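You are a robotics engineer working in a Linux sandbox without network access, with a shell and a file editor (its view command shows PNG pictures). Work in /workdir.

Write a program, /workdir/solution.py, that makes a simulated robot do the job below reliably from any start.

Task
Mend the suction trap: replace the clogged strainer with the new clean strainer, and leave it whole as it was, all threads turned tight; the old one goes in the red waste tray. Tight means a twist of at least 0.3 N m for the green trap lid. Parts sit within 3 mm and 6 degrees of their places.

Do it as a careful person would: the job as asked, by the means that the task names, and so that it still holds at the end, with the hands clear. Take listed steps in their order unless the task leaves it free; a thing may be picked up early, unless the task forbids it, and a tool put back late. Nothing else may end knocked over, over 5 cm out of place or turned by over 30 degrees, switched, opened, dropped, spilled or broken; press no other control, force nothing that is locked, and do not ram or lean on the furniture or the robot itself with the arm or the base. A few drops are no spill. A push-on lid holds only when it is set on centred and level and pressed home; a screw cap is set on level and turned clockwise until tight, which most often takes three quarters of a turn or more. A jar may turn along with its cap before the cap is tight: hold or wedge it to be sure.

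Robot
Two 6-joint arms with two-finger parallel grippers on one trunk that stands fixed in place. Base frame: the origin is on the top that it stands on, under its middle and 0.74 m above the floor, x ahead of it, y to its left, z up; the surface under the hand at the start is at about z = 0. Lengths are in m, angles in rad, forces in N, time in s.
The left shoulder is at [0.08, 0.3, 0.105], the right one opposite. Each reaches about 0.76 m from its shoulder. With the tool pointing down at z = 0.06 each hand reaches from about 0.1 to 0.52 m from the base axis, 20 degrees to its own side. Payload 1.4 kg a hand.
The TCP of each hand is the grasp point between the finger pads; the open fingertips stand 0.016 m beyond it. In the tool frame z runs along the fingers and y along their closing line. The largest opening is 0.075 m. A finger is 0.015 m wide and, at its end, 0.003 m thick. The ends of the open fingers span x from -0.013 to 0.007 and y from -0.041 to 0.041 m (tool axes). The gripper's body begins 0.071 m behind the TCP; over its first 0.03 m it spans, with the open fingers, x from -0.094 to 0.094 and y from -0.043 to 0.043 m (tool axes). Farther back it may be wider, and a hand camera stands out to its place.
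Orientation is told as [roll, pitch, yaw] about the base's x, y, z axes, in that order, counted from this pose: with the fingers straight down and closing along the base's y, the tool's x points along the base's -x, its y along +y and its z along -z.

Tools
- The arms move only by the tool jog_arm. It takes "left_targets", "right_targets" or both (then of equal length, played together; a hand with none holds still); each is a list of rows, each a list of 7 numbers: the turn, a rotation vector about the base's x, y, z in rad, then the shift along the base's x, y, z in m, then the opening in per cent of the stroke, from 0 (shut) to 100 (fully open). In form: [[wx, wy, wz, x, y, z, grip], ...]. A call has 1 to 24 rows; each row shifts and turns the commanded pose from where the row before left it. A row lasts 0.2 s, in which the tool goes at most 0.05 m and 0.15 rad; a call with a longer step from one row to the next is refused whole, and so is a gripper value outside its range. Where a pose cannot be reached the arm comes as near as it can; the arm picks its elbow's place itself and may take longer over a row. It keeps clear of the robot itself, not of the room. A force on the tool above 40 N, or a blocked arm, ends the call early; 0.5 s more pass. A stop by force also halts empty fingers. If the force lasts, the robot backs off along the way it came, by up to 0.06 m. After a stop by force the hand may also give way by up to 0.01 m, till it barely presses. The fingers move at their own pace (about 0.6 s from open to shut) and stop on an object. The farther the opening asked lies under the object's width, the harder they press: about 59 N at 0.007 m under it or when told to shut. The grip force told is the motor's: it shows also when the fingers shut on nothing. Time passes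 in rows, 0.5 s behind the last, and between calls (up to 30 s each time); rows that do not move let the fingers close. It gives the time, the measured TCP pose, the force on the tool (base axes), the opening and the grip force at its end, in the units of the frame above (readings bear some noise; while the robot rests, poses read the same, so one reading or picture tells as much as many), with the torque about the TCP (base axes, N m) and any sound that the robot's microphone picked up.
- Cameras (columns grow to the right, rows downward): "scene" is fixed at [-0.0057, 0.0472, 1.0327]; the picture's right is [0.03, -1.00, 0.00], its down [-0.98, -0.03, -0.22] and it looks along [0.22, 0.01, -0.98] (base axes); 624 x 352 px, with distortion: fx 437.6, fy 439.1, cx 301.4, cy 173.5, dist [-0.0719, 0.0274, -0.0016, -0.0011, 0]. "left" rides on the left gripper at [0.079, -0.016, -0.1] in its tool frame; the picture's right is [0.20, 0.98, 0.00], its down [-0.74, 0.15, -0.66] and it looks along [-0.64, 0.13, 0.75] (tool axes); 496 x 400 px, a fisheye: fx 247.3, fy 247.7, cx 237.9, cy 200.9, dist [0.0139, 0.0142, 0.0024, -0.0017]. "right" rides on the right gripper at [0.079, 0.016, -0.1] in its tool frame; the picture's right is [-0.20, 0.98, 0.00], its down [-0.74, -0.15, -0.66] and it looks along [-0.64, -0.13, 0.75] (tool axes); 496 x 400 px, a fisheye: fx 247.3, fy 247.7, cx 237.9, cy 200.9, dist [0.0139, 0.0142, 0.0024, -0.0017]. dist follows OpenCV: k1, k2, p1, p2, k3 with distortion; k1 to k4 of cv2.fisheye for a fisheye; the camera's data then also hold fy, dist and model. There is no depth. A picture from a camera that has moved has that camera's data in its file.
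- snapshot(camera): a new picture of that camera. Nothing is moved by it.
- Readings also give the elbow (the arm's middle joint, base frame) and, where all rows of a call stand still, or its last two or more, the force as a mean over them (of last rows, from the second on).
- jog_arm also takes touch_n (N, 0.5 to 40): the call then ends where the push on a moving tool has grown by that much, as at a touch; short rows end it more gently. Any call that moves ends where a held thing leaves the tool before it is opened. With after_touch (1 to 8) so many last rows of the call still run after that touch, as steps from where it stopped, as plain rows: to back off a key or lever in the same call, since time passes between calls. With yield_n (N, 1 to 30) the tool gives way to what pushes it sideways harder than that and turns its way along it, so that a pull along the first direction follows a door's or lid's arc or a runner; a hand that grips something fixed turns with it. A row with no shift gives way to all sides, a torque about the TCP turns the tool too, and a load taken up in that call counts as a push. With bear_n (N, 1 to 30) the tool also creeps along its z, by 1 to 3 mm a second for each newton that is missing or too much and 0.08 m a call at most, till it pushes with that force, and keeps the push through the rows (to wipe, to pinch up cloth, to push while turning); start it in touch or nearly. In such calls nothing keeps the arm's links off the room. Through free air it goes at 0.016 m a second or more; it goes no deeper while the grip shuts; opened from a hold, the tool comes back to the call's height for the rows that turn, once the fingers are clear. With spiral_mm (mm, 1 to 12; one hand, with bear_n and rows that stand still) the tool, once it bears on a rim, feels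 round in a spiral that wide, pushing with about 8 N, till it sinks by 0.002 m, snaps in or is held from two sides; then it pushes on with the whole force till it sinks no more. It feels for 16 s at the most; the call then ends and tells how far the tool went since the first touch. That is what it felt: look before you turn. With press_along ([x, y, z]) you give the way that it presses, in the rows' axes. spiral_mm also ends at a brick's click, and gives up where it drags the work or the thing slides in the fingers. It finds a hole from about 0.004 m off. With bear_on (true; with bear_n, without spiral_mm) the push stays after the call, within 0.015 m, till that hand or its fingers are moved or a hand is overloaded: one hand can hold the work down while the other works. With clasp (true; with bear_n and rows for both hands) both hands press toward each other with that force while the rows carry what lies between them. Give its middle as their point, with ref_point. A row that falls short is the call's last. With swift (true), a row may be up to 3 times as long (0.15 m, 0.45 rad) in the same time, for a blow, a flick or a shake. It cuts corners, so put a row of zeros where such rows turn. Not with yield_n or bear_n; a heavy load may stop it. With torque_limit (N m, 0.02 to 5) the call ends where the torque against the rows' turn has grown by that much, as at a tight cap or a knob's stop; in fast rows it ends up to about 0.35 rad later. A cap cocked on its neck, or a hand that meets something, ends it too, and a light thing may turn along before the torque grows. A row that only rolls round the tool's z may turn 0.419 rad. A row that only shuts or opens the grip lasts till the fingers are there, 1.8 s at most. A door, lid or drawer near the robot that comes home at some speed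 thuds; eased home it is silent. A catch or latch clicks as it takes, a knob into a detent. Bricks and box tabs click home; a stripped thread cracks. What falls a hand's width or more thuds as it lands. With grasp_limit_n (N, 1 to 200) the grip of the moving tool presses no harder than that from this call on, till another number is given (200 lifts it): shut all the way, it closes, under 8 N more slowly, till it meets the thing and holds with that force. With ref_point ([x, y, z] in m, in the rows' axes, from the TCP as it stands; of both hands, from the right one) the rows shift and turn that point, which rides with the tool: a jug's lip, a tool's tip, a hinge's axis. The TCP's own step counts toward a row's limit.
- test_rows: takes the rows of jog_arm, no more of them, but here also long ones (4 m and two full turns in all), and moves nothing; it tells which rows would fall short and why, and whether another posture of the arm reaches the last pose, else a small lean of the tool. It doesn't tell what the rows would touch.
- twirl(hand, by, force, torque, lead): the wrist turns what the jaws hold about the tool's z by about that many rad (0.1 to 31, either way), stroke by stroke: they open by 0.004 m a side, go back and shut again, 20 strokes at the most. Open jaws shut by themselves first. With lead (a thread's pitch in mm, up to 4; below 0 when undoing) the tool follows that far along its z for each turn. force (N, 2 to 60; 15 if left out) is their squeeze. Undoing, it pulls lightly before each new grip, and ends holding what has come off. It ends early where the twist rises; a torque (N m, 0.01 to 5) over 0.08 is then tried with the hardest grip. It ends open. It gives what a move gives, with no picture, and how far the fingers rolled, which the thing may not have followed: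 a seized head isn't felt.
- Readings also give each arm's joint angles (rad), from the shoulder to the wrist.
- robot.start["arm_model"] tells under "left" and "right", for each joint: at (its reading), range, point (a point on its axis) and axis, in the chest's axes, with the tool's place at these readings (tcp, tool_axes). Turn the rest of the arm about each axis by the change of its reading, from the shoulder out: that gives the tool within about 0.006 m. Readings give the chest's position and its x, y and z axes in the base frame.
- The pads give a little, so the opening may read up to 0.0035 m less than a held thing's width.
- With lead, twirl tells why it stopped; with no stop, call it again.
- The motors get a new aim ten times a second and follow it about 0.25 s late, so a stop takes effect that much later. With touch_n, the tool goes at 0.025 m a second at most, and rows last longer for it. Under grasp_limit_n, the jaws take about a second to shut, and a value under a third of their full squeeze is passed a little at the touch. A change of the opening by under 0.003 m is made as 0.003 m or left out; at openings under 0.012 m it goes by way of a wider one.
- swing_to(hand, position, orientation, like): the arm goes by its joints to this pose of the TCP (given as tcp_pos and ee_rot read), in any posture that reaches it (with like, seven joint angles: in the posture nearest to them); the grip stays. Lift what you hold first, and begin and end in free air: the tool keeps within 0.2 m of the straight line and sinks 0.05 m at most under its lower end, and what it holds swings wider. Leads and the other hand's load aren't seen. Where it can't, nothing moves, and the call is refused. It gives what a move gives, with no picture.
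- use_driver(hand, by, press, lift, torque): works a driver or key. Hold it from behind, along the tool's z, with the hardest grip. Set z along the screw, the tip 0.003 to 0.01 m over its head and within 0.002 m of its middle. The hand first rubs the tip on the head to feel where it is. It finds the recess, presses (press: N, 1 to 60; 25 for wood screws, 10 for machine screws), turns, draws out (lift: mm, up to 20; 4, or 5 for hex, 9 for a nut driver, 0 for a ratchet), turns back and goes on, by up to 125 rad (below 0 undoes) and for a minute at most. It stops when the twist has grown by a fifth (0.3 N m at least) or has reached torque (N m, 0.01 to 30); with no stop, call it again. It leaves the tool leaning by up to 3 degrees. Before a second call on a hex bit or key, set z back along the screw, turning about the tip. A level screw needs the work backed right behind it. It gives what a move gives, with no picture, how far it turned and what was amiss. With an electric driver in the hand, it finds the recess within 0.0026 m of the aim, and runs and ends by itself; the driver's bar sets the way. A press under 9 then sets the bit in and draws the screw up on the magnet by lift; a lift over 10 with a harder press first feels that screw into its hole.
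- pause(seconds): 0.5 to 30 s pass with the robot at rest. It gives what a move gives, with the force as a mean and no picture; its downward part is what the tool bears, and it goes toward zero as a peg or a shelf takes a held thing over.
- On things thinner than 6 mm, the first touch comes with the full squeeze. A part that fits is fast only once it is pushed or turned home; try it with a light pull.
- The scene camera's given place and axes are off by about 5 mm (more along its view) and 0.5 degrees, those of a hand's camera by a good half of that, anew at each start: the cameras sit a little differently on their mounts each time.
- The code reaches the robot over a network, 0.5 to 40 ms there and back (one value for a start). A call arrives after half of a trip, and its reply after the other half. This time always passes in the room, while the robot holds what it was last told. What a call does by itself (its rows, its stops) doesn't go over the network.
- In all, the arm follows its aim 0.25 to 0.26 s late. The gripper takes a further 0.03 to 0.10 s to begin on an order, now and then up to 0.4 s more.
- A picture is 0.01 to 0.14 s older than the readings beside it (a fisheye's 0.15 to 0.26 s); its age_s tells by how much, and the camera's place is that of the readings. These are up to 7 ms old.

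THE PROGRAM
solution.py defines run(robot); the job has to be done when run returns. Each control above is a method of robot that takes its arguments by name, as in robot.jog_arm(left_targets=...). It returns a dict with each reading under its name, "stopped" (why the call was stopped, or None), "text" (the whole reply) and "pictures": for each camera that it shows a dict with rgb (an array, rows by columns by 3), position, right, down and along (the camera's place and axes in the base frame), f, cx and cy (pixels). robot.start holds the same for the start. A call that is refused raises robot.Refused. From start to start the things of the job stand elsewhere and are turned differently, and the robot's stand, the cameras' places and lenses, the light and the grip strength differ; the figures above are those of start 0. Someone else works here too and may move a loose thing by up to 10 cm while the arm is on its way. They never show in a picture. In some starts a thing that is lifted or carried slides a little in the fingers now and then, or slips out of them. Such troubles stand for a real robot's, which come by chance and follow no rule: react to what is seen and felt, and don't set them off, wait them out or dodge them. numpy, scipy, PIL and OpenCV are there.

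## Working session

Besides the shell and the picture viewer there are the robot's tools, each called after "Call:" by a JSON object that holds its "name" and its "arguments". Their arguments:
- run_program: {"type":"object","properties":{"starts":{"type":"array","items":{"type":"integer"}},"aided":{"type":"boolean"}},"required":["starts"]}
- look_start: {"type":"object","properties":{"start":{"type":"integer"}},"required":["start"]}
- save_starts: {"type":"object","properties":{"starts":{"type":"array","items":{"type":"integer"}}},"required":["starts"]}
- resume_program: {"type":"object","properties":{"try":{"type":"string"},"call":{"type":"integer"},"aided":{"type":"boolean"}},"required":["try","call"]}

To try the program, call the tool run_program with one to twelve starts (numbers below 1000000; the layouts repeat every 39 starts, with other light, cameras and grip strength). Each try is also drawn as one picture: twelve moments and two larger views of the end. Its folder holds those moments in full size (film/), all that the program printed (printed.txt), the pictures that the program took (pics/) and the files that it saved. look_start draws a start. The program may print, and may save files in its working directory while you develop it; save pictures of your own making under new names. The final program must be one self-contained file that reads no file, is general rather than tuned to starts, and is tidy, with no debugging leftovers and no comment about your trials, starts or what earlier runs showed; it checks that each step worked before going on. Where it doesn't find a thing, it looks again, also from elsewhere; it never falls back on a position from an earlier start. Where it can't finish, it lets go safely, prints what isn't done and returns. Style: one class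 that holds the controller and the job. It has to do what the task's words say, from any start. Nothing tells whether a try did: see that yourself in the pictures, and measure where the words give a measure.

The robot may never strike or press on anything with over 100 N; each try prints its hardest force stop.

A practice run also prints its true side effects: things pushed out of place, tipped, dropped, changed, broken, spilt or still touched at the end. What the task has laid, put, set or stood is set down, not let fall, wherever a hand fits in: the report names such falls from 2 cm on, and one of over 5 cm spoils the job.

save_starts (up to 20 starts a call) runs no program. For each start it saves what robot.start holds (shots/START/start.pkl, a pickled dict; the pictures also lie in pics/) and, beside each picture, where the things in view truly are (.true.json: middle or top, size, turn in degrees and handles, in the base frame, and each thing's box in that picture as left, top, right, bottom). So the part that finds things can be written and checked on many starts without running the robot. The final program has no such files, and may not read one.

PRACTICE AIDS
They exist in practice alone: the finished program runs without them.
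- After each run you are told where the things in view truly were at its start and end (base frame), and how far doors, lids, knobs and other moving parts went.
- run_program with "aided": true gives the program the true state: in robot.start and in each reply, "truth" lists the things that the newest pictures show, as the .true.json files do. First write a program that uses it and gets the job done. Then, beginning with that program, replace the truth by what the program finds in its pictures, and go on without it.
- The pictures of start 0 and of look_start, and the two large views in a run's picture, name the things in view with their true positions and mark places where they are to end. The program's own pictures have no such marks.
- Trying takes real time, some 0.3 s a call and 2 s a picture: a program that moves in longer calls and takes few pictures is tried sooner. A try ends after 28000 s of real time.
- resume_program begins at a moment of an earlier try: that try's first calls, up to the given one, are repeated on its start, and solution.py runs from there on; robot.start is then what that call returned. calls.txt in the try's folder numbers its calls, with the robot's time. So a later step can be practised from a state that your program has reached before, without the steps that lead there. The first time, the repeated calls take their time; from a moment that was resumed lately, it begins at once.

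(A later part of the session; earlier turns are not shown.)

```bash
cd /workdir && cat src/c_pictures.py src/d_things.py
```

```text
# ---------------------------------------------------------------- pictures

def project(view, points):
    """Pixels of points given in the camera's frame."""
    x, y, z = np.moveaxis(points, -1, 0)
    k = view.dist
    if view.fisheye:
        radius = np.hypot(x, y) + 1e-12
        angle = np.arctan2(radius, z)
        scale = angle * np.polyval([k[3], k[2], k[1], k[0], 1], angle ** 2) / radius
        x, y = x * scale, y * scale
    else:
        x, y = (np.clip(v / np.maximum(z, 1e-3), -1.2, 1.2) for v in (x, y))
        square = x * x + y * y
        scale = np.polyval([k[4], k[1], k[0], 1], square)
        x, y = (x * scale + 2 * k[2] * x * y + k[3] * (square + 2 * x * x),
                y * scale + 2 * k[3] * x * y + k[2] * (square + 2 * y * y))
    return np.stack([x, y], -1) * view.focal + view.centre


def unproject(view, pixels):
    """Unit rays of pixels in the camera's frame."""
    wanted = (np.asarray(pixels, float) - view.centre) / view.focal
    guess = wanted.copy()
    for _ in range(5):
        if view.fisheye:
            angle = np.linalg.norm(guess, axis=-1, keepdims=True)
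            rays = np.concatenate([unit(guess) * np.sin(angle), np.cos(angle)], -1)
        else:
            rays = unit(np.concatenate([guess, np.ones_like(guess[..., :1])], -1))
        guess += 0.9 * (wanted - (project(view, rays) - view.centre) / view.focal)
    return rays


def sample(image, pixels):
    """Interpolated values of an image at an array of pixels."""
    flat = np.asarray(pixels, np.float32).reshape(-1, 2)
    padded = np.resize(flat, (len(flat) // 1000 + 1, 1000, 2))
    values = cv2.remap(image, padded, None, cv2.INTER_LINEAR, borderMode=cv2.BORDER_REPLICATE)
    return values.reshape(-1, *image.shape[2:])[:len(flat)].reshape(np.shape(pixels)[:-1] + image.shape[2:])


def in_picture(view, pixels, margin=3):
    inside = np.all((pixels > margin) & (pixels < view.size - 1 - margin), -1)
    return inside & (np.linalg.norm(pixels - view.centre, axis=-1) < 286 - margin) if view.fisheye else inside


def ramp(values, low, high):
    return np.clip((values - low) / (high - low), 0, 1)


def table_colour(view, known=None):
    """The colour of the table top, which all other colours are measured against."""
    spots = np.mgrid[0.02:0.46:0.01, -0.3:0.7:0.01, 0:1].reshape(3, -1).T
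    pixels = project(view, carry(inverse(view.pose), spots))
    colours = sample(cv2.blur(view.rgb, (5, 5)), pixels[in_picture(view, pixels)])
    red, blue = np.log(colours[:, [0, 2]] / colours[:, [1]]).T
    likely = (red < -0.06) & (red > -0.5) & (np.abs(blue) < 0.3) & (colours[:, 1] > 75)
    if known is not None:
        likely &= np.hypot(red - np.log(known[0] / known[1]), blue - np.log(known[2] / known[1])) < 0.07
    if likely.sum() < 40:
        return known if known is not None else np.array([150.0, 178.0, 160.0])
    return np.median(colours[likely], 0)


def make_view(picture, pose, known_table=None):
    """A picture with its camera's data and, for each colour, how well each pixel matches it."""
    rgb = np.asarray(picture['rgb'], np.float32) + 1
    view = Record(rgb=rgb, pose=pose, fisheye=picture['model'] == 'fisheye', dist=picture['dist'],
                  focal=np.array([picture['f'], picture['fy']]), size=np.array(rgb.shape[1::-1]),
                  centre=np.array([picture['cx'], picture['cy']]))
    view.table = table_colour(view, known_table)
    view.tone = cv2.GaussianBlur(rgb, (0, 0), 0.8) / view.table.astype(np.float32)
    tone = view.tone + 0.03
    red, blue = np.log(tone[..., 0] / tone[..., 1]), np.log(tone[..., 2] / tone[..., 1])
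    light = view.tone.max(2)
    plain = ramp(red, -0.12, 0.0) * ramp(red, 0.6, 0.4) * ramp(blue, -0.3, -0.12) * ramp(blue, 0.7, 0.5)
    dark = plain * ramp(light, 0.85, 0.5)
    yellow = ramp(blue, -0.3, -0.7) * ramp(red, 0.0, 0.15) * ramp(red, 0.85, 0.65)
    view.match = {
        GREEN: ramp(red, -0.17, -0.4) * ramp(blue, 0.15, 0.0),
        BLUE: ramp(blue - red, 0.45, 0.85) * ramp(red, 0.0, -0.2) * ramp(blue, 0.1, 0.3),
        YELLOW: yellow,
        RED: ramp(red, 0.5, 0.85) * ramp(blue, -0.7, -0.4),
        WHITE: ramp(red, 0.03, 0.12) * plain * ramp(light, 0.4, 0.85),
        SLATE: dark,
        FINGER: dark,
        MESH: np.maximum(yellow, ramp(light, 0.6, 0.35) * ramp(red, -0.1, 0.1)),
    }
    view.bare = ramp(np.hypot(red, blue), 0.13, 0.07) * ramp(light, 0.45, 0.6)
    return view


def expected_edges(view, shape, pose, others, spacing):
    """The edges that a shape should show: points on it, pixels, normals and both sides' colours."""
    distance = np.linalg.norm(pose[:3, 3])
    own, tangents = contours(shape, inverse(pose)[:3, 3], max(0.001, spacing * distance / view.focal[0]))
    points = carry(pose, own)
    keep = cast([(shape, pose)], unit(points))[0] > np.linalg.norm(points, axis=1) - 0.002
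    own, points, tangents = own[keep], points[keep], tangents[keep]
    pixels = project(view, points)
    along = unit(project(view, points + 1e-4 * tangents @ pose[:3, :3].T) - pixels)
    normals = np.c_[-along[:, 1], along[:, 0]]
    rays = unproject(view, pixels + np.array([-4, -1.2, 1.2, 4])[:, None, None] * normals).reshape(-1, 3)
    depth, colour, face = (a.reshape(4, -1) for a in cast([(shape, pose)] + others, rays))
    mine = (face > 0) & (face < 100 * len(shape) + 100)
    hidden = ~mine & (depth < np.linalg.norm(points, axis=1))
    hidden |= (colour == UNSURE) | (~mine & (colour == FINGER))
    keep = in_picture(view, pixels) & ~hidden.any(0) & (face[1] != face[2]) & (mine[1] | mine[2])
    clean = (colour[0] == colour[1]) & (colour[2] == colour[3])
    crease = colour[1] == colour[2]
    keep &= ~crease | (clean & (face[0] == face[1]) & (face[2] == face[3]))
    return Record(own=own[keep], pixels=pixels[keep], normals=normals[keep], crease=crease[keep],
                  back=colour[1, keep], front=colour[2, keep], hidden=1 - keep.mean() if len(keep) else 1)


def find_edges(view, edges, reach):
    """How far along its normal each edge is found, and how clearly."""
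    offsets = np.arange(-reach - 4, reach + 4.1, 0.5)
    spots = edges.pixels[:, None] + offsets[:, None] * edges.normals[:, None]
    tone = sample(view.tone, spots)
    level = np.zeros(spots.shape[:2], np.float32)
    for colour in set(edges.back) | set(edges.front):
        if colour in view.match:
            sign = (edges.front == colour) * 1.0 - (edges.back == colour)
            level[sign != 0] += sign[sign != 0, None] * sample(view.match[colour], spots[sign != 0])
    level[(edges.back != NOTHING) & (edges.front != NOTHING)] *= 0.7
    change = np.linalg.norm(tone[:, 2:] - tone[:, :-2], axis=2)
    rise = (level[:, 11:-5] + level[:, 14:-2] - level[:, 5:-11] - level[:, 2:-14]) / 2
    shading = change[:, 7:-7] / (tone[:, 8:-8].max(2) + 0.2)
    clarity = np.where(edges.crease[:, None], np.minimum(4 * shading, 0.6 + shading) * (reach <= 4), rise)
    rows = np.arange(len(spots))[:, None]
    best = np.argmax(clarity * np.exp(-0.5 * (offsets[8:-8] / reach) ** 2), 1)[:, None]
    near = best + 7 + np.arange(-3, 4)
    steepest = near[rows, np.argmax(change[rows, near], 1)[:, None]] + np.arange(-2, 3)
    weights = change[rows, steepest]
    weights = np.maximum(weights - 0.5 * weights[:, 2:3], 1e-9)
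    found = np.sum(weights * offsets[steepest + 1], 1) / weights.sum(1)
    return found, ramp(clarity[rows, best][:, 0], 0.2, 0.6)


def pixel_rates(view, points, normals, pivot):
    """How fast points move along picture normals as they are shifted and turned about a pivot."""
    pixels = project(view, points)
    shift = np.stack([np.sum((project(view, points + step) - pixels) * normals, 1) / 1e-5
                      for step in 1e-5 * np.eye(3)], 1)
    return np.c_[shift, np.cross(points - pivot, shift)]


def fit(view, shape, pose, doubt, others=(), reaches=(14, 8, 4, 3)):
    """Move a shape's pose in the camera's frame onto the edges in the picture.

    doubt is the covariance of the given pose. The result tells which share of the outline was found."""
    guess, trust = pose, np.linalg.inv(doubt)
    result = Record(pose=pose, share=0.0, count=0, doubt=doubt, edges=None)
    for reach in reaches:
        edges = expected_edges(view, shape, pose, list(others), 5 if reach > 4 else 3)
        if len(edges.own) < 10:
            return Record(pose=pose, share=0.0, count=0, doubt=doubt, edges=None)
        found, clarity = find_edges(view, edges, reach)
        targets = edges.pixels + found[:, None] * edges.normals
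        for width in np.geomspace(reach / 2, max(0.7, reach / 8), 5):
            points = carry(pose, edges.own)
            miss = np.sum((targets - project(view, points)) * edges.normals, 1)
            rates = pixel_rates(view, points, edges.normals, pose[:3, 3])
            weights = clarity * np.where(edges.crease, 0.3, 1) / (1 + (miss / width) ** 2) ** 2 / (1.5 * width) ** 2
            known = rates.T @ (weights[:, None] * rates) + trust
            pose = stepped(pose, np.linalg.solve(known, rates.T @ (weights * miss) + trust @ gap(pose, guess)))
        good = (clarity > 0.3) & (np.abs(miss) < 1.5)
        outline, creases = good[~edges.crease], 0.4 * good[edges.crease].sum()
        count = outline.sum() + creases
        edges.targets, edges.weights, edges.miss = targets, weights, miss
        result = Record(pose=pose, share=count / (len(outline) + creases + 1), count=count, doubt=np.linalg.inv(known), edges=edges)
    return result


TRAP, TRAY, TABLE = 'suction trap', 'waste tray', 'table'
LID, BAFFLE, OLD, CLEAN = 'green lid', 'blue baffle', 'clogged strainer', 'clean strainer'
PARTS = (OLD, CLEAN, BAFFLE, LID)
THREAD_LEAD = 0.004 / (2 * np.pi)
THREAD_ANGLE = 3 * np.pi


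def strainer(colours, wall):
    """A strainer: a basket with the given wall and floor, and a stem in its middle."""
    return Record(shape=[turned(colours, (0, 0, 29.3, 0, *wall, 7.1, 73, 4.9, 79, 0, 79))], colour=YELLOW,
                  radius=0.03, height=0.079, middle=0.035, handle=0.014, grip=0.069, squeeze=25,
                  seat=0.035, mouths=(0.098,), entry=0.098, rests=(1.57, 2.27), rights_itself=0.45,
                  pinches=((0.014, 0, 0.066, (-45, -30, 15, 30, 45, 60, 75, 90)), (0.06, 0, 0.035, (-130, -100, -70, 70, 100, 130))))


# Sizes in m. A part is gripped by a handle of that width with the TCP at the height 'grip' over its
# foot. In the trap its foot rests at the height 'seat'; close fits begin at the heights 'mouths', and
# it is clear of all above 'entry'. On a table it can also rest with the tilts 'rests'; from a tilt up
# to 'rights_itself' it settles upright. Toppled, it is taken by one of its 'pinches': the width, the
# TCP's distance from the axis and its height, and the leans of the fingers in degrees.
THINGS = {
    TRAP: Record(radius=0.04, height=0.098, shape=[
        tapered(SLATE, (7.8, -85, 85, -70, 70), (17.8, -84.8, 84.8, -69.7, 69.7)),
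        turned(WHITE, (39.8, 17.8, 39.8, 84, 37.4, 98, 31.7, 98, 31.7, 35, 0, 35)),
        turned(WHITE, (11, 36, 11, 70.7, 0, 70.7), frame((0, 0, 0.0348), (0, np.pi / 2, 0))),
        turned(WHITE, (11, 36, 11, 70.7, 0, 70.7), frame((0, 0, 0.0628), (0, -np.pi / 2, 0)))]),
    TRAY: Record(colour=RED, radius=0.065, height=0.028, middle=0.016, shape=[
        tapered(RED, (0, -57, 57, -57, 57), (4, -57, 57, -57, 57))] + [
        tapered(RED, (0, 53, 57, -57, 57), (28, 56, 60, -59, 59), frame(turn=(0, 0, k * np.pi / 2)))
        for k in range(4)]),
    LID: Record(shape=[turned(GREEN, (0, 37, 13.3, 37, 13.3, 14.3, 38.3, 14.3, 38.3, 2, 43.8, 2,
                                      43.8, 18.8, 21.9, 18.8, 21.9, 43, 0, 43))],
                colour=GREEN, radius=0.044, height=0.043, middle=0.018, handle=0.044, grip=0.040, squeeze=40,
                seat=0.085, mouths=(0.106, 0.098), entry=0.119, rests=(2.3, 3.14), rights_itself=0.85,
                pinches=((0.044, 0, 0.032, (75, 88)), (0.044, 0, 0.039, (-30, 15, 45)),
                         (0.006, 0.041, -0.004, (155, 180, 195, 210, 228)))),
    BAFFLE: Record(shape=[turned(BLUE, (7.5, 0.6, 30.1, 0.6, 30.1, 3.3, 11.1, 3.3, 11.1, 34, 7.5, 34, 7.5, 0.6))],
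                   colour=BLUE, radius=0.03, height=0.034, middle=0.006, handle=0.022, grip=0.024, squeeze=25,
                   seat=0.085, mouths=(0.114, 0.098), entry=0.114, rests=(2.11, 3.14), rights_itself=0.95,
                   pinches=((0.022, 0, 0.022, (-30, 15, 45, 75)), (0.06, 0, 0.002, (-160, -125, -100, -80, 80, 100, 125, 160, 180)))),
    OLD: strainer((YELLOW, YELLOW, MESH, YELLOW, YELLOW, YELLOW, MESH, YELLOW, YELLOW, YELLOW),
                  (30, 7.5, 30, 41.5, 30, 49.4, 26.7, 49.4, 26.7, 36, 7.1, 36)),
    CLEAN: strainer(YELLOW, (30, 49.2, 26.7, 49.2, 26.7, 3, 7.1, 3)),
}

FINGER_SECTIONS = ((16, -4.7, 5.6, 0, 2.9), (8.4, -11.6, 5.3, 0, 4.4), (-11, -28.8, 6.2, 0.7, 7.1),
                   (-52.6, -65.6, 5.8, 3.2, 24.5))


def gripper_shape(width):
    """Both fingers at an opening, and a block for all that lies behind them, in the tool's frame."""
    half = 500 * width
    solids = [tapered(UNSURE, (-52.6, -80, 6, -30 - half, 30 + half), (-110, -80, 25, -80, 80))]
    for side in (1, -1):
        sections = [(z, x0, x1, *sorted(side * (half + y) for y in (y0, y1)))
                    for z, x0, x1, y0, y1 in FINGER_SECTIONS]
        solids += [tapered(FINGER, low, high) for low, high in zip(sections, sections[1:])]
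    return solids


def hand_points(width):
    """Points on the fingers, the gripper's body and its camera, in the tool's frame."""
    points = [(x, side * (500 * width + y), z) for z, x0, x1, _, y in FINGER_SECTIONS
              for x in (x0, (x0 + x1) / 2, x1) for side in (1, -1)]
    points += [(x, y, z) for x in (-94, -60, -25, 10) for y in (-50, -17, 17, 50) for z in (-71, -110)]
    points += [(x, y, z) for x, z in ((50, -95), (85, -75), (110, -110)) for y in (-40, 0, 40)]
    return np.array(points) / 1000


def part_points(name):
    """Points on the outside of a part, in its own frame."""
    angle = np.arange(12) * np.pi / 6
    return np.vstack([np.c_[r * np.cos(angle), r * np.sin(angle), z + 0 * angle]
                      for r, z in THINGS[name].shape[0].profile if r > 0.01 or z > 0.07] + [np.zeros(3)])


# ---------------------------------------------------------------- finding things

def uncertainty(shift, turn, axes=np.eye(3)):
    """Covariance of a pose from its deviations along and about some axes."""
    both = np.kron(np.eye(2), axes)
    return both @ np.diag(np.r_[np.resize(shift, 3), np.resize(turn, 3)] ** 2) @ both.T


def covered(view, scene):
    """Mask of the pixels that the shapes of a scene cover."""
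    pixels = np.stack(np.meshgrid(*(np.arange(1.5, n, 4) for n in view.size)), -1)
    colour = cast(scene, unproject(view, pixels).reshape(-1, 3))[1].reshape(pixels.shape[:2])
    mask = cv2.resize((colour != NOTHING).astype(np.uint8), tuple(view.size), interpolation=cv2.INTER_NEAREST)
    return cv2.dilate(mask, np.ones((5, 5))) > 0


def agreement(view, shape, pose, others):
    """How much of a shape is in sight, how well its colours match, and how much table lies around it."""
    pixels = project(view, carry(pose, contours(shape, inverse(pose)[:3, 3], 0.01)[0]))
    low, high = pixels.min(0), pixels.max(0)
    grid = np.stack(np.meshgrid(*np.linspace(low - 0.2 * (high - low), high + 0.2 * (high - low), 40).T), -1)
    grid = grid.reshape(-1, 2)
    rays = unproject(view, grid)
    depth, colour, _ = cast([(shape, pose)], rays)
    other_depth, other_colour, _ = cast(others, rays)
    own, shown = colour != NOTHING, in_picture(view, grid, 1)
    seen = own & shown & (depth < other_depth) & (other_colour != FINGER)
    match = sum(sample(view.match[c], grid[seen & (colour == c)]).sum() for c in set(colour[seen]))
    around = ~own & shown & (other_colour == NOTHING)
    return Record(sight=seen.sum() / max(own.sum(), 1), match=match / max(seen.sum(), 1),
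                  bare=sample(view.bare, grid[around]).mean() if around.sum() > 30 else 1.0)


def examine(view, shape, pose, doubt, others, reaches=(14, 8, 4, 3)):
    """Fit a shape from a guess; the result is None unless outline and colours bear it out."""
    result = fit(view, shape, pose, doubt, others, reaches)
    if result.share < 0.45 or result.count < 14:
        return None
    result.region = agreement(view, shape, result.pose, others)
    result.score = result.share * result.region.match
    return result if result.region.match > 0.5 else None


def on_level(view, pixels, height):
    """Where the rays of pixels meet a level plane, in the base frame."""
    rays = unproject(view, pixels) @ view.pose[:3, :3].T
    eye = view.pose[:3, 3]
    return eye + rays * ((height - eye[2]) / np.minimum(rays[..., 2:], -0.05))


def patches(view, name, hidden):
    """Middle pixels of the patches that have a thing's colour and could have its size."""
    thing = THINGS[name]
    mask = ((view.match[thing.colour] > 0.5) & ~hidden).astype(np.uint8)
    _, _, stats, middles = cv2.connectedComponentsWithStats(cv2.morphologyEx(mask, cv2.MORPH_CLOSE, np.ones((5, 5))))
    spots = on_level(view, middles, thing.middle)
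    full = np.pi * (thing.radius * view.focal[0] / np.linalg.norm(spots - view.pose[:3, 3], axis=1)) ** 2
    ratio = stats[:, cv2.CC_STAT_AREA] / full
    likely = (ratio > 0.2) & (ratio < 4) & (full > 120) & (spots[:, 0] > -0.1) & (np.hypot(*spots[:, :2].T) < 0.9)
    return [middles[k] for k in np.argsort(np.abs(np.log(ratio))) if k and likely[k]][:6]


def trap_guesses(view, hidden):
    """Likely poses of the trap: a dark plate with table around it and a light or green top above it."""
    x, y = np.mgrid[-1:1:5j, -1:1:5j].reshape(2, -1)
    rim = np.maximum(abs(x), abs(y)) == 1
    plate = np.c_[0.074 * x, 0.059 * y, 0.018 + 0 * x][rim]
    outside = np.c_[0.1 * x, 0.085 * y, 0.01 + 0 * x][rim]
    ring = np.c_[0.035 * unit(np.c_[x, y][rim]), np.full(16, 0.098)]
    maps = [np.where(hidden, neutral, cv2.blur(image, (3, 3))).astype(np.float32) for image, neutral in (
        (view.match[SLATE], 0.4), (view.bare, 0.4), (np.maximum(view.match[WHITE], view.match[GREEN]), 0.4))]
    spots = np.mgrid[0.05:0.6:0.01, -0.6:0.75:0.01, 0:1].reshape(3, -1).T
    back = inverse(view.pose)

    def score(image, points):
        pixels = project(view, carry(back, spots[:, None] + points))
        return np.where(in_picture(view, pixels), sample(image, pixels), 0.3).mean(1)

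    top = score(maps[2], ring)
    keep = (top > 0.45) & (np.linalg.norm(spots - view.pose[:3, 3], axis=1) < (0.55 if view.fisheye else 2))
    spots, top = spots[keep], top[keep]
    if not len(spots):
        return []
    turns = [frame(turn=(0, 0, yaw)) for yaw in np.arange(18) * np.pi / 18]
    scores = np.array([top * score(maps[0], carry(t, plate)) * score(maps[1], carry(t, outside)) for t in turns])
    guesses = []
    while len(guesses) < 3 and scores.max() > 0.1:
        turn, spot = np.unravel_index(scores.argmax(), scores.shape)
        guesses.append(frame(spots[spot]) @ turns[turn])
        scores[:, np.linalg.norm(spots - spots[spot], axis=1) < 0.04] = 0
    return [pose @ frame(turn=(0, 0, half)) for pose in guesses for half in (0, np.pi)]


# ---------------------------------------------------------------- kinematics

JOINTS = [0, 1, 3, 4, 5, 6]
SQUARE = np.array([0, 0, 1, 1, 1, 0]) * np.pi / 2


def arm_geometry(model, chest):
    """The arm's axes and points in its square posture, where each axis lies along one of the base's."""
    axes, points, motion = [], [], np.eye(4)
    for k, square in zip(JOINTS, SQUARE):
        axis = unit(np.array(model['axis'][k], float))
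        axes.append(np.round(motion[:3, :3] @ axis))
        points.append(carry(motion, model['point'][k]) + chest)
        motion = motion @ swung(np.eye(4), model['point'][k], axis * (square - model['at'][k]))
    return Record(axes=np.array(axes), points=np.array(points), limits=np.array(model['range'])[JOINTS],
                  tool=frame(carry(motion, model['tcp']) + chest, TOOL_DOWN),
                  wrist=np.r_[points[5][:2], points[4][2]])


def forward(geometry, joints):
    """The tool's pose and the places of the joints."""
    motion, places = np.eye(4), []
    for axis, point, angle in zip(geometry.axes, geometry.points, joints - SQUARE):
        places.append(motion[:3, :3] @ point + motion[:3, 3])
        turn = cv2.Rodrigues(axis * angle)[0]
        motion = motion @ frame(point - turn @ point, turn)
    return motion @ geometry.tool, np.array(places)


def backward(geometry, pose):
    """The joint angles for a tool pose with the elbow up; None where the arm is too short."""
    base, shoulder, elbow, hinge = geometry.points[:4]
    turn = pose[:3, :3] @ TOOL_DOWN
    wrist = pose[:3, 3] + turn @ (geometry.wrist - geometry.tool[:3, 3]) - base
    heading = np.arctan2(wrist[1], wrist[0])
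    turn = frame(turn=(0, 0, -heading))[:3, :3] @ turn
    pitch, side, roll = np.arctan2(turn[0, 2], turn[2, 2]), -np.arcsin(turn[1, 2]), np.arctan2(turn[1, 0], turn[1, 1])
    span = (np.array([np.hypot(*wrist[:2]), 0, wrist[2]]) + base - shoulder
            - carry(frame(turn=(0, pitch, 0)), geometry.wrist - hinge))
    (upper, upper_angle), (fore, fore_angle), (whole, whole_angle) = (
        (np.hypot(v[0], v[2]), np.arctan2(v[0], v[2])) for v in (elbow - shoulder, hinge - elbow, span))
    cos = (whole ** 2 - upper ** 2 - fore ** 2) / (2 * upper * fore)
    if abs(cos) > 0.97:
        return None
    bend = np.arccos(cos)
    lift = whole_angle - np.arctan2(fore * np.sin(bend), upper + fore * cos)
    second, third = lift - upper_angle, upper_angle + bend - fore_angle
    return SQUARE + [heading * geometry.axes[0, 2], second, third, pitch - second - third,
                     side * geometry.axes[4, 0], roll * geometry.axes[5, 2]]


def stretch(places):
    """How far the arm falls short of being stretched out."""
    upper, fore = places[2] - places[1], places[3] - places[2]
    return np.linalg.norm(upper) + np.linalg.norm(fore) - np.linalg.norm(upper + fore)


def upright(point, yaw):
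    return frame(point, (0, 0, yaw))


def axial(pose, yaw):
    """The pose with the same place and z axis, but with a given yaw about that axis."""
    level = frame(turn=(0, np.pi * (pose[2, 2] < -0.92), 0))
    return frame(pose[:3, 3], arc(level[:3, 2], pose[:3, 2])) @ level @ frame(turn=(0, 0, yaw))


def leaning(height, lean):
    """The tool over a part's foot with its fingers pointing down and, by the lean, along the part's x."""
    return frame((0, 0, height), (0, -lean, 0)) @ frame(turn=TOOL_DOWN)


def yaw_of(pose):
    return np.arctan2(pose[1, 0] - pose[0, 1], pose[0, 0] + pose[1, 1])


def tilt_of(pose):
    return np.arccos(np.clip(pose[2, 2], -1, 1))


def raised(pose, height):
    return frame((0, 0, height)) @ pose


def backed(pose, distance, toppled):
    """A tool pose drawn back: straight up, or along the fingers where the part lies toppled."""
    return pose @ frame(-distance * UP) if toppled else raised(pose, distance)


def moved(shape, pose):
    return [Record(**{**vars(solid), 'place': pose @ solid.place}) for solid in shape]


def rod(start, end, radius):
    """Stand-in for a link of an arm that may hide things."""
    length, radius = 1000 * np.linalg.norm(end - start), 1000 * radius
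    return turned(UNSURE, (0, -radius, radius, -radius, radius, length + radius, 0, length + radius),
                  frame(start, arc(UP, unit(end - start))))


def resting(name, tilt, yaw=0.0):
    """A thing's pose when it touches the table with a tilt, with its middle over the origin."""
    pose = upright((0, 0, 0), yaw) @ frame(turn=(0, tilt, 0)) @ frame(-THINGS[name].middle * UP)
    return raised(pose, -lowest(name, pose) if tilt else THINGS[name].middle)


def lowest(name, pose):
    return carry(pose, part_points(name))[:, 2].min() if name in PARTS else pose[2, 3]


def middle_of(name, pose):
    return carry(pose, THINGS[name].middle * UP)


def distance_to_segment(points, start, end):
    share = np.clip((points - start) @ (end - start) / (np.sum((end - start) ** 2) + 1e-12), 0, 1)
    return np.linalg.norm(points - start - share[..., None] * (end - start), axis=-1)


def camera_pose(picture):
    left, _, right = np.linalg.svd(np.array([picture['right'], picture['down'], picture['along']], float).T)
    return frame(picture['position'], left @ right)
```

```bash
cd /workdir && sed -n 1,340p src/f_control.py
```

```text
# ---------------------------------------------------------------- the controller and the job

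CELL = 0.005
CELLS = np.stack(np.meshgrid(np.arange(-0.2, 0.8, CELL), np.arange(-0.9, 0.9, CELL), indexing='ij'), -1)
FRICTION = np.array([0.007, 0.018, 0.018, 0.013, 0.012, 0.010])
BACKLASH = np.array([0.0025, 0.0015, 0.0008, 0.0003, 0.002, 0.0005])
LEANS = np.radians([0, 6, 12, 18, 24, 30, 36])
TURNS = sorted(np.radians(np.arange(-180, 180, 15)), key=abs)
CROSSWISE = np.radians([-90, 90, -105, 105, -75, 75])
TOPPLED = 0.5
STROKE = 0.075
SPARE = 0.026
TIGHT = 0.58


class TrapMender:
    """Keeps track of the arms and the things, moves the arms, and does the job with them.

    A step that has not worked raises RuntimeError; the step above it looks again and tries anew."""

    def __init__(self, robot):
        self.robot = robot
        self.arms = [self.new_arm(side) for side in ('left', 'right')]
        self.read(robot.start)
        self.standing = {}
        self.fitted = {name: frame((0, 0, THINGS[name].seat)) for name in (OLD, BAFFLE, LID)}
        self.screwed_on, self.tight = THREAD_ANGLE, False
        self.astray = {}
        self.setbacks, self.chance = 0, np.random.default_rng(0)
        self.seen_bare = np.zeros(CELLS.shape[:2], bool)
        self.table_colours = {}

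    # ------------------------------------------------------------ the arms' state

    def new_arm(self, side):
        """What is known of an arm. Its 'errors' are 6 joint offsets, 6 of the camera's mount, and the trap's place."""
        start = self.robot.start
        read = frame(start[side + '_tcp_pos'],
                     Rotation.from_euler('xyz', start[side + '_ee_rot']).as_matrix() @ TOOL_DOWN)
        deviations = [0.03, 0.012, 0.012, 0.04, 0.03, 0.04] + [0.003] * 3 + [0.004] * 3 + [0.1, 0.1, 1]
        return Record(side=side, geometry=arm_geometry(start['arm_model'][side], np.array(start['chest position'])),
                      mount=inverse(read) @ camera_pose(start['pictures'][side]),
                      errors=np.zeros(15), doubt=np.diag(deviations) ** 2, calibrated=False, mounted=0,
                      command=read, in_step=False, heading=np.zeros(6),
                      lag=np.c_[np.zeros(6), FRICTION], lag_doubt=np.tile(np.diag([0.008, 0.004]) ** 2, (6, 1, 1)),
                      opening=100.0, load=None, hold=None, grasp=0.0, used=False)

    def read(self, reply):
        for arm in self.arms:
            arm.joints = np.array(reply[arm.side + '_joint angles'], float)[JOINTS]
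            arm.width = float(reply[arm.side + '_width'])
            arm.twist = float(reply[arm.side + '_moment'][2])

    def tool(self, arm, errors=None):
        """Where the tool truly is."""
        errors = arm.errors if errors is None else errors
        return forward(arm.geometry, arm.joints + errors[:6] - BACKLASH * arm.heading)[0]

    def holder(self, name):
        return next((arm for arm in self.arms if arm.load == name), None)

    def camera(self, arm, errors=None):
        errors = arm.errors if errors is None else errors
        return self.tool(arm, errors) @ stepped(arm.mount, errors[6:12])

    def solve(self, arm, pose, margin=0.04):
        """The true joint angles for a tool pose, or None if it is out of reach."""
        joints = backward(arm.geometry, pose)
        return joints if joints is not None and self.joint_margin(arm, joints) > margin else None

    def joint_margin(self, arm, joints):
        low, high = arm.geometry.limits.T + arm.errors[:6]
        return min(np.min(joints - low), np.min(high - joints))

    def calibrate(self, arm, predict, seen, doubt):
        """Kalman update of the arm's errors from a pose that its camera has measured."""
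        errors = arm.errors
        for _ in range(2):
            expected = predict(errors)
            rates = np.array([gap(expected, predict(errors + step)) for step in 1e-5 * np.eye(15)]).T / 1e-5
            gain = arm.doubt @ rates.T @ np.linalg.inv(rates @ arm.doubt @ rates.T + doubt)
            errors = arm.errors + gain @ (gap(expected, seen) + rates @ (errors - arm.errors))
        arm.errors, arm.doubt = errors, arm.doubt - gain @ rates @ arm.doubt

    # ------------------------------------------------------------ moving

    def send(self, arm, rows, **options):
        """Play rows of (shift, turn), and tell whether they ran to their end."""
        for first in range(0, len(rows), 24):
            targets = [[*map(float, row[3:]), *map(float, row[:3]), arm.opening] for row in rows[first:first + 24]]
            reply = self.robot.jog_arm(**{arm.side + '_targets': targets}, **options)
            self.read(reply)
            if reply['stopped']:
                arm.in_step, arm.command = False, forward(arm.geometry, arm.joints)[0]
                return False
            for row in rows[first:first + 24]:
                arm.command = stepped(arm.command, row)
        return True

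    def get_in_step(self, arm):
        """Make the commanded pose known again, which it isn't at first and after a stop."""
        pose = forward(arm.geometry, np.clip(arm.joints + arm.lag[:, 0], *(arm.geometry.limits + [0.01, -0.01]).T))[0]
        angles = Rotation.from_matrix(pose[:3, :3] @ TOOL_DOWN).as_euler('xyz')
        try:
            self.read(self.robot.swing_to(hand=arm.side, position=pose[:3, 3].tolist(), orientation=angles.tolist()))
        except self.robot.Refused:
            return
        arm.command, arm.in_step, arm.used = pose, True, True

    def play(self, arm, path, pace=1.0, free=True):
        """Follow true joint angles, leading each joint by as much as its friction makes it lag."""
        path = np.array([arm.joints + arm.errors[:6] - BACKLASH * arm.heading, *path])
        poses = [forward(arm.geometry, joints)[0] for joints in path]
        effort = np.cumsum([0, *(1e-6 + self.row_share(gap(a, b)) for a, b in zip(poses, poses[1:]))])
        count = int(effort[-1] * 2.0 / pace) + 1
        marks = effort[-1] * np.sin(np.linspace(0, np.pi / 2, count + 1)[1:])
        command, rows, anchor, push = arm.command, [], path[0].copy(), np.zeros(6)
        for joints in np.array([np.interp(marks, effort, angles) for angles in path.T]).T:
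            going = np.abs(joints - anchor) > 0.0015
            push[going], anchor[going] = np.sign(joints - anchor)[going], joints[going]
            arm.heading = np.where(push, push, arm.heading)
            aim = joints - arm.errors[:6] + BACKLASH * arm.heading + arm.lag[:, 0] + push * arm.lag[:, 1]
            aim = np.clip(aim, *(arm.geometry.limits + [0.003, -0.003]).T)
            target = forward(arm.geometry, aim)[0]
            step = gap(command, target)
            pieces = int(self.row_share(step)) + 1
            rows += [step / pieces] * pieces
            command = target
        if not self.send(arm, rows + [np.zeros(6)] * 2):
            raise RuntimeError(f'the {arm.side} arm was stopped')
        if free:
            self.learn_lag(arm, aim - arm.joints, push, np.abs(path - path[0]).max())

    @staticmethod
    def row_share(step):
        return max(np.linalg.norm(step[:3]) / 0.048, np.linalg.norm(step[3:]) / 0.145)

    @staticmethod
    def learn_lag(arm, lag, push, travel):
        """Kalman update of each moved joint's sag and friction."""
        arm.lag_doubt += np.diag([0.0012 + 0.004 * min(travel, 1), 0.001]) ** 2
        for k in np.flatnonzero(push):
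            rates = np.array([1, push[k]])
            gain = arm.lag_doubt[k] @ rates / (rates @ arm.lag_doubt[k] @ rates + 0.0015 ** 2)
            arm.lag[k] += gain * np.clip(lag[k] - rates @ arm.lag[k], -0.02, 0.02)
            arm.lag_doubt[k] -= np.outer(gain, rates @ arm.lag_doubt[k])
        arm.lag = np.c_[np.clip(arm.lag[:, 0], -0.025, 0.025), np.clip(arm.lag[:, 1], 0.3 * FRICTION, 2 * FRICTION)]

    def follow(self, arm, poses, pace=0.5, free=True):
        path = [self.solve(arm, pose, 0.0) for pose in poses]
        if any(joints is None for joints in path):
            raise RuntimeError(f'the {arm.side} arm does not reach')
        self.play(arm, path, pace, free)

    def straight(self, arm, goal, pace=0.3, free=True):
        start = self.tool(arm)
        step = gap(start, goal)
        count = int(5 * self.row_share(step)) + 1
        self.follow(arm, [stepped(start, step * k / count) for k in range(1, count + 1)], pace, free)

    def settle(self, arm, goal, within=0.0008):
        """Go to a near pose in free air, and correct until the tool, or the foot of its load, is there."""
        point = arm.hold[:3, 3] if arm.load else np.zeros(3)
        for _ in range(5):
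            pose = self.tool(arm)
            miss = carry(goal, point) - carry(pose, point)
            if np.linalg.norm(miss * [1, 1, 0.6]) < within and np.linalg.norm(gap(pose, goal)[3:]) < 12 * within:
                return
            self.straight(arm, goal)

    def relax(self, arm):
        """Stop pressing on whatever the tool touches."""
        self.play(arm, [arm.joints + arm.errors[:6] - BACKLASH * arm.heading], free=False)

    def set_opening(self, arm, width, **options):
        arm.opening = float(np.clip(100 * width / STROKE, 0, 100))
        for _ in range(3):
            before = arm.width
            self.send(arm, [np.zeros(6)] * 2, **options)
            if abs(arm.width - width) < 0.003 or abs(arm.width - before) < 0.001:
                break

    # ------------------------------------------------------------ finding a way

    def chart(self, arm, without=(), arms=True):
        """Heights over the table. What was never seen bare counts as a steep heap of something."""
        heights, explained = np.zeros(CELLS.shape[:2], np.float32), self.seen_bare.copy()
        for name in THINGS:
            pose = self.pose_of(name)
            if pose is None or self.holder(name):
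                continue
            local = np.abs((CELLS - pose[:2, 3]) @ upright((0, 0, 0), yaw_of(pose))[:2, :2])
            distance, thing = np.linalg.norm(local, axis=2), THINGS[name]
            if name == TRAP:
                parts = [(np.all(local < [0.085, 0.07], 2), 0.018), (np.all(local < [0.071, 0.012], 2), 0.074),
                         (distance < thing.radius, thing.height)]
            elif name == TRAY:
                parts = [(np.all(local < 0.06, 2), thing.height)]
            else:
                points = carry(pose, part_points(name))
                hull = cv2.convexHull(np.round((points[:, :2] - CELLS[0, 0]) / CELL).astype(np.int32)[:, ::-1].copy())
                parts = [(cv2.fillConvexPoly(np.zeros(heights.shape, np.uint8), hull, 1) > 0, points[:, 2].max())]
            for area, height in parts:
                explained |= cv2.dilate(area.astype(np.uint8), np.ones((9, 9))) > 0
                if name not in without:
                    heights[area] = np.maximum(heights[area], height)
        heights[np.linalg.norm(CELLS, axis=2) < 0.05] = 1
        for other in self.arms:
            from_base = np.linalg.norm(CELLS - other.geometry.points[0, :2], axis=2)
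            heights[from_base < 0.05] = 0.13
            explained |= from_base < 0.11
            if arms and other is not arm:
                pose, places = forward(other.geometry, other.joints + other.errors[:6])
                links = [*places, carry(pose, (-0.05, 0, -0.08)), carry(pose, (0.07, 0, -0.1))]
                for start, end in zip(links, links[1:]):
                    heights[distance_to_segment(CELLS, start[:2], end[:2]) < 0.06] = 1
        unknown = CELL * cv2.distanceTransform((~explained).astype(np.uint8), cv2.DIST_L2, 3)
        heights = cv2.dilate(heights, cv2.getStructuringElement(cv2.MORPH_ELLIPSE, (7, 7)))
        return np.maximum(heights, np.minimum(2.7 * unknown, 0.27))

    def clearance(self, arm, joints, heights, points):
        """How far points on the tool, and the forearm, stay off the things and off the arm itself."""
        pose, places = forward(arm.geometry, joints)
        points = carry(pose, points)
        own = distance_to_segment(points, places[1], places[2]).min() - 0.04
        around = np.array([(0.03, 0, -0.03), (-0.03, 0, -0.03), (0, 0.03, -0.03), (0, -0.03, -0.03)])
        links = np.vstack([np.linspace(places[2], places[3], 5), places[4:]])
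        points = np.vstack([points, (links[:, None] + around).reshape(-1, 3)])
        cells = np.clip(np.round((points[:, :2] - CELLS[0, 0]) / CELL).astype(int), 0, np.array(heights.shape) - 1)
        return min(own, np.min(points[:, 2] - heights[cells[:, 0], cells[:, 1]]))

    def lifted(self, arm, pose, height, pull, margin=0.04):
        """Joint angles with the tool raised to a height and drawn in, leaning outward as far as that needs."""
        outward = unit((pose[:3, 3] - arm.geometry.points[0]) * [1, 1, 0])
        for lean in np.arange(0, 0.6, 0.04):
            step = np.r_[max(height - pose[2, 3], 0) * UP - pull * outward, lean * np.cross(outward, UP)]
            joints = self.solve(arm, stepped(pose, step), margin)
            if joints is not None:
                return joints
        return None

    def rise(self, arm, height):
        """Go straight up, leaning outward only where the wrist needs it."""
        pose = self.tool(arm)
        path = [self.lifted(arm, pose, pose[2, 3] + step, 0, 0.005) for step in np.linspace(0, height, 8)[1:]]
        self.play(arm, [joints for joints in path if joints is not None], 0.4, free=False)

    def travel(self, arm, goal):
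        """Go through free air to a pose, by the shortest of some ways that clears everything."""
        if not arm.used:
            self.get_in_step(arm)
            self.rise(arm, 0.045)
        if not arm.in_step:
            self.get_in_step(arm)
        start, heights = self.tool(arm), self.chart(arm)
        points = hand_points(arm.width)
        if arm.load:
            points = np.vstack([points, carry(arm.hold, part_points(arm.load))])
        first, last = arm.joints + arm.errors[:6], self.solve(arm, goal, 0.01)
        if last is None:
            raise RuntimeError(f'the {arm.side} arm does not reach')
        ways = [[]]
        for height in (0.09, 0.13, 0.16, 0.18, 0.2, 0.225, 0.25):
            up, down = (self.lifted(arm, pose, height, 0) for pose in (start, goal))
            ways += [[up], [down], [up, down]]
            for pull in (0.06, 0.13):
                inner = [self.lifted(arm, pose, height, pull) for pose in (start, goal)]
                ways += [[up, *inner, down], [inner[0]], [inner[1]]]
        ways = [np.array([first, *way, last]) for way in ways if all(joints is not None for joints in way)]
        best = Record(cost=np.inf)
        for length, k in sorted((np.abs(np.diff(way, axis=0)).max(1).sum(), k) for k, way in enumerate(ways)):
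            if length > best.cost:
                break
            path = np.vstack([np.linspace(a, b, int(np.abs(b - a).max() / 0.04) + 2)[1:]
                              for a, b in zip(ways[k], ways[k][1:])])
            room = np.array([self.clearance(arm, joints, heights, points) for joints in path])
            cost = length + np.sum(np.maximum(0.022 - room, 0) * 15 + np.maximum(0.006 - room, 0) * 200)
            if cost < best.cost:
                best = Record(cost=cost, path=path, room=room)
        self.play(arm, best.path)

    def site(self, arm, name, kind, pose):
        """A place where a part is taken or left, with the free way that it needs above it."""
        part, toppled = THINGS[name], tilt_of(pose) > TOPPLED
        rise = max(part.entry - part.seat + 0.014, 0.045) if kind == TRAP else 0.05
        return Record(pose=pose, toppled=toppled, rise=0.1 if toppled else rise,
                      heights=self.chart(arm, (name,), arms=False))

    def stance(self, arm, hold, width, site, turns=TURNS):
        """The best yaw about its own axis, with the cost, for a part that is held so to go down onto a site."""
        radial = np.arctan2(*(site.pose[:3, 3] - arm.geometry.points[0])[1::-1])
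        points, best = hand_points(width), Record(cost=np.inf, yaw=radial)
        tips, body = points[points[:, 2] > -0.02], points[points[:, 2] < -0.02]
        for turn in turns:
            low = axial(site.pose, radial + turn) @ inverse(hold)
            cost = 6 * abs(low[2, 1]) * np.sin(tilt_of(site.pose)) + 500 * max(0.002 - carry(low, tips)[:, 2].min(), 0)
            for pose in (backed(low, site.rise, site.toppled), low):
                joints = self.solve(arm, pose, 0.05) if cost < best.cost else None
                if joints is None:
                    break
                room = self.clearance(arm, joints, site.heights, body)
                cost += 0.08 * joints[5] ** 2 + 8 * max(0.12 - self.joint_margin(arm, joints), 0)
                cost += 100 * max(0.03 - stretch(forward(arm.geometry, joints)[1]), 0)
                cost += 20 * max(0.025 - room, 0) + 200 * max(0.005 - room, 0)
            else:
                if cost < best.cost:
                    best = Record(cost=cost, yaw=radial + turn, pose=low)
        return best

    def visit(self, arm, poses):
        """Take the hand to the first of some poses that has room for it, and tell whether there is one."""
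        heights = self.chart(arm)
        for pose in poses:
            joints = self.lifted(arm, pose, 0, 0)
            if joints is not None and self.clearance(arm, joints, heights, hand_points(STROKE)) > 0.015:
                self.travel(arm, forward(arm.geometry, joints)[0])
                return True
        return False

    def withdraw(self, arm, headings=(0.5, 0.9, 0.1, 1.3)):
        """Draw an arm in and up, in a direction that counts outward from straight ahead."""
        base = arm.geometry.points[0]
        return self.visit(arm, [upright(base * [1, 1, 0], heading * np.sign(base[1])) @ frame((reach, 0, 0))
                                @ leaning(0.19, 0.22) for reach in (0.22, 0.17) for heading in headings])

    def hover_near(self, arm, point, height, turns=(0, -0.6, 0.6)):
        """Bring the hand to where its camera has a good view of a point."""
        yaw = np.arctan2(*(point - arm.geometry.points[0])[1::-1])
        return self.visit(arm, [upright(point * [1, 1, 0], yaw + turn) @ frame((-back, 0, 0)) @ leaning(height, lean)
                                for back, lean in ((0.03, 0.1), (0.06, 0.3), (0.12, 0.45)) for turn in turns])

    def make_way(self, arm, point):
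        """Take the other arm away if it stands toward the middle or near a point that this one goes to."""
        for other in self.arms:
            base, hand = other.geometry.points[0], self.tool(other)[:3, 3]
            inward = (base[1] - hand[1]) * np.sign(base[1])
            if other is not arm and (inward > 0.04 or np.hypot(*(hand - point)[:2]) < 0.17):
                self.withdraw(other)
```

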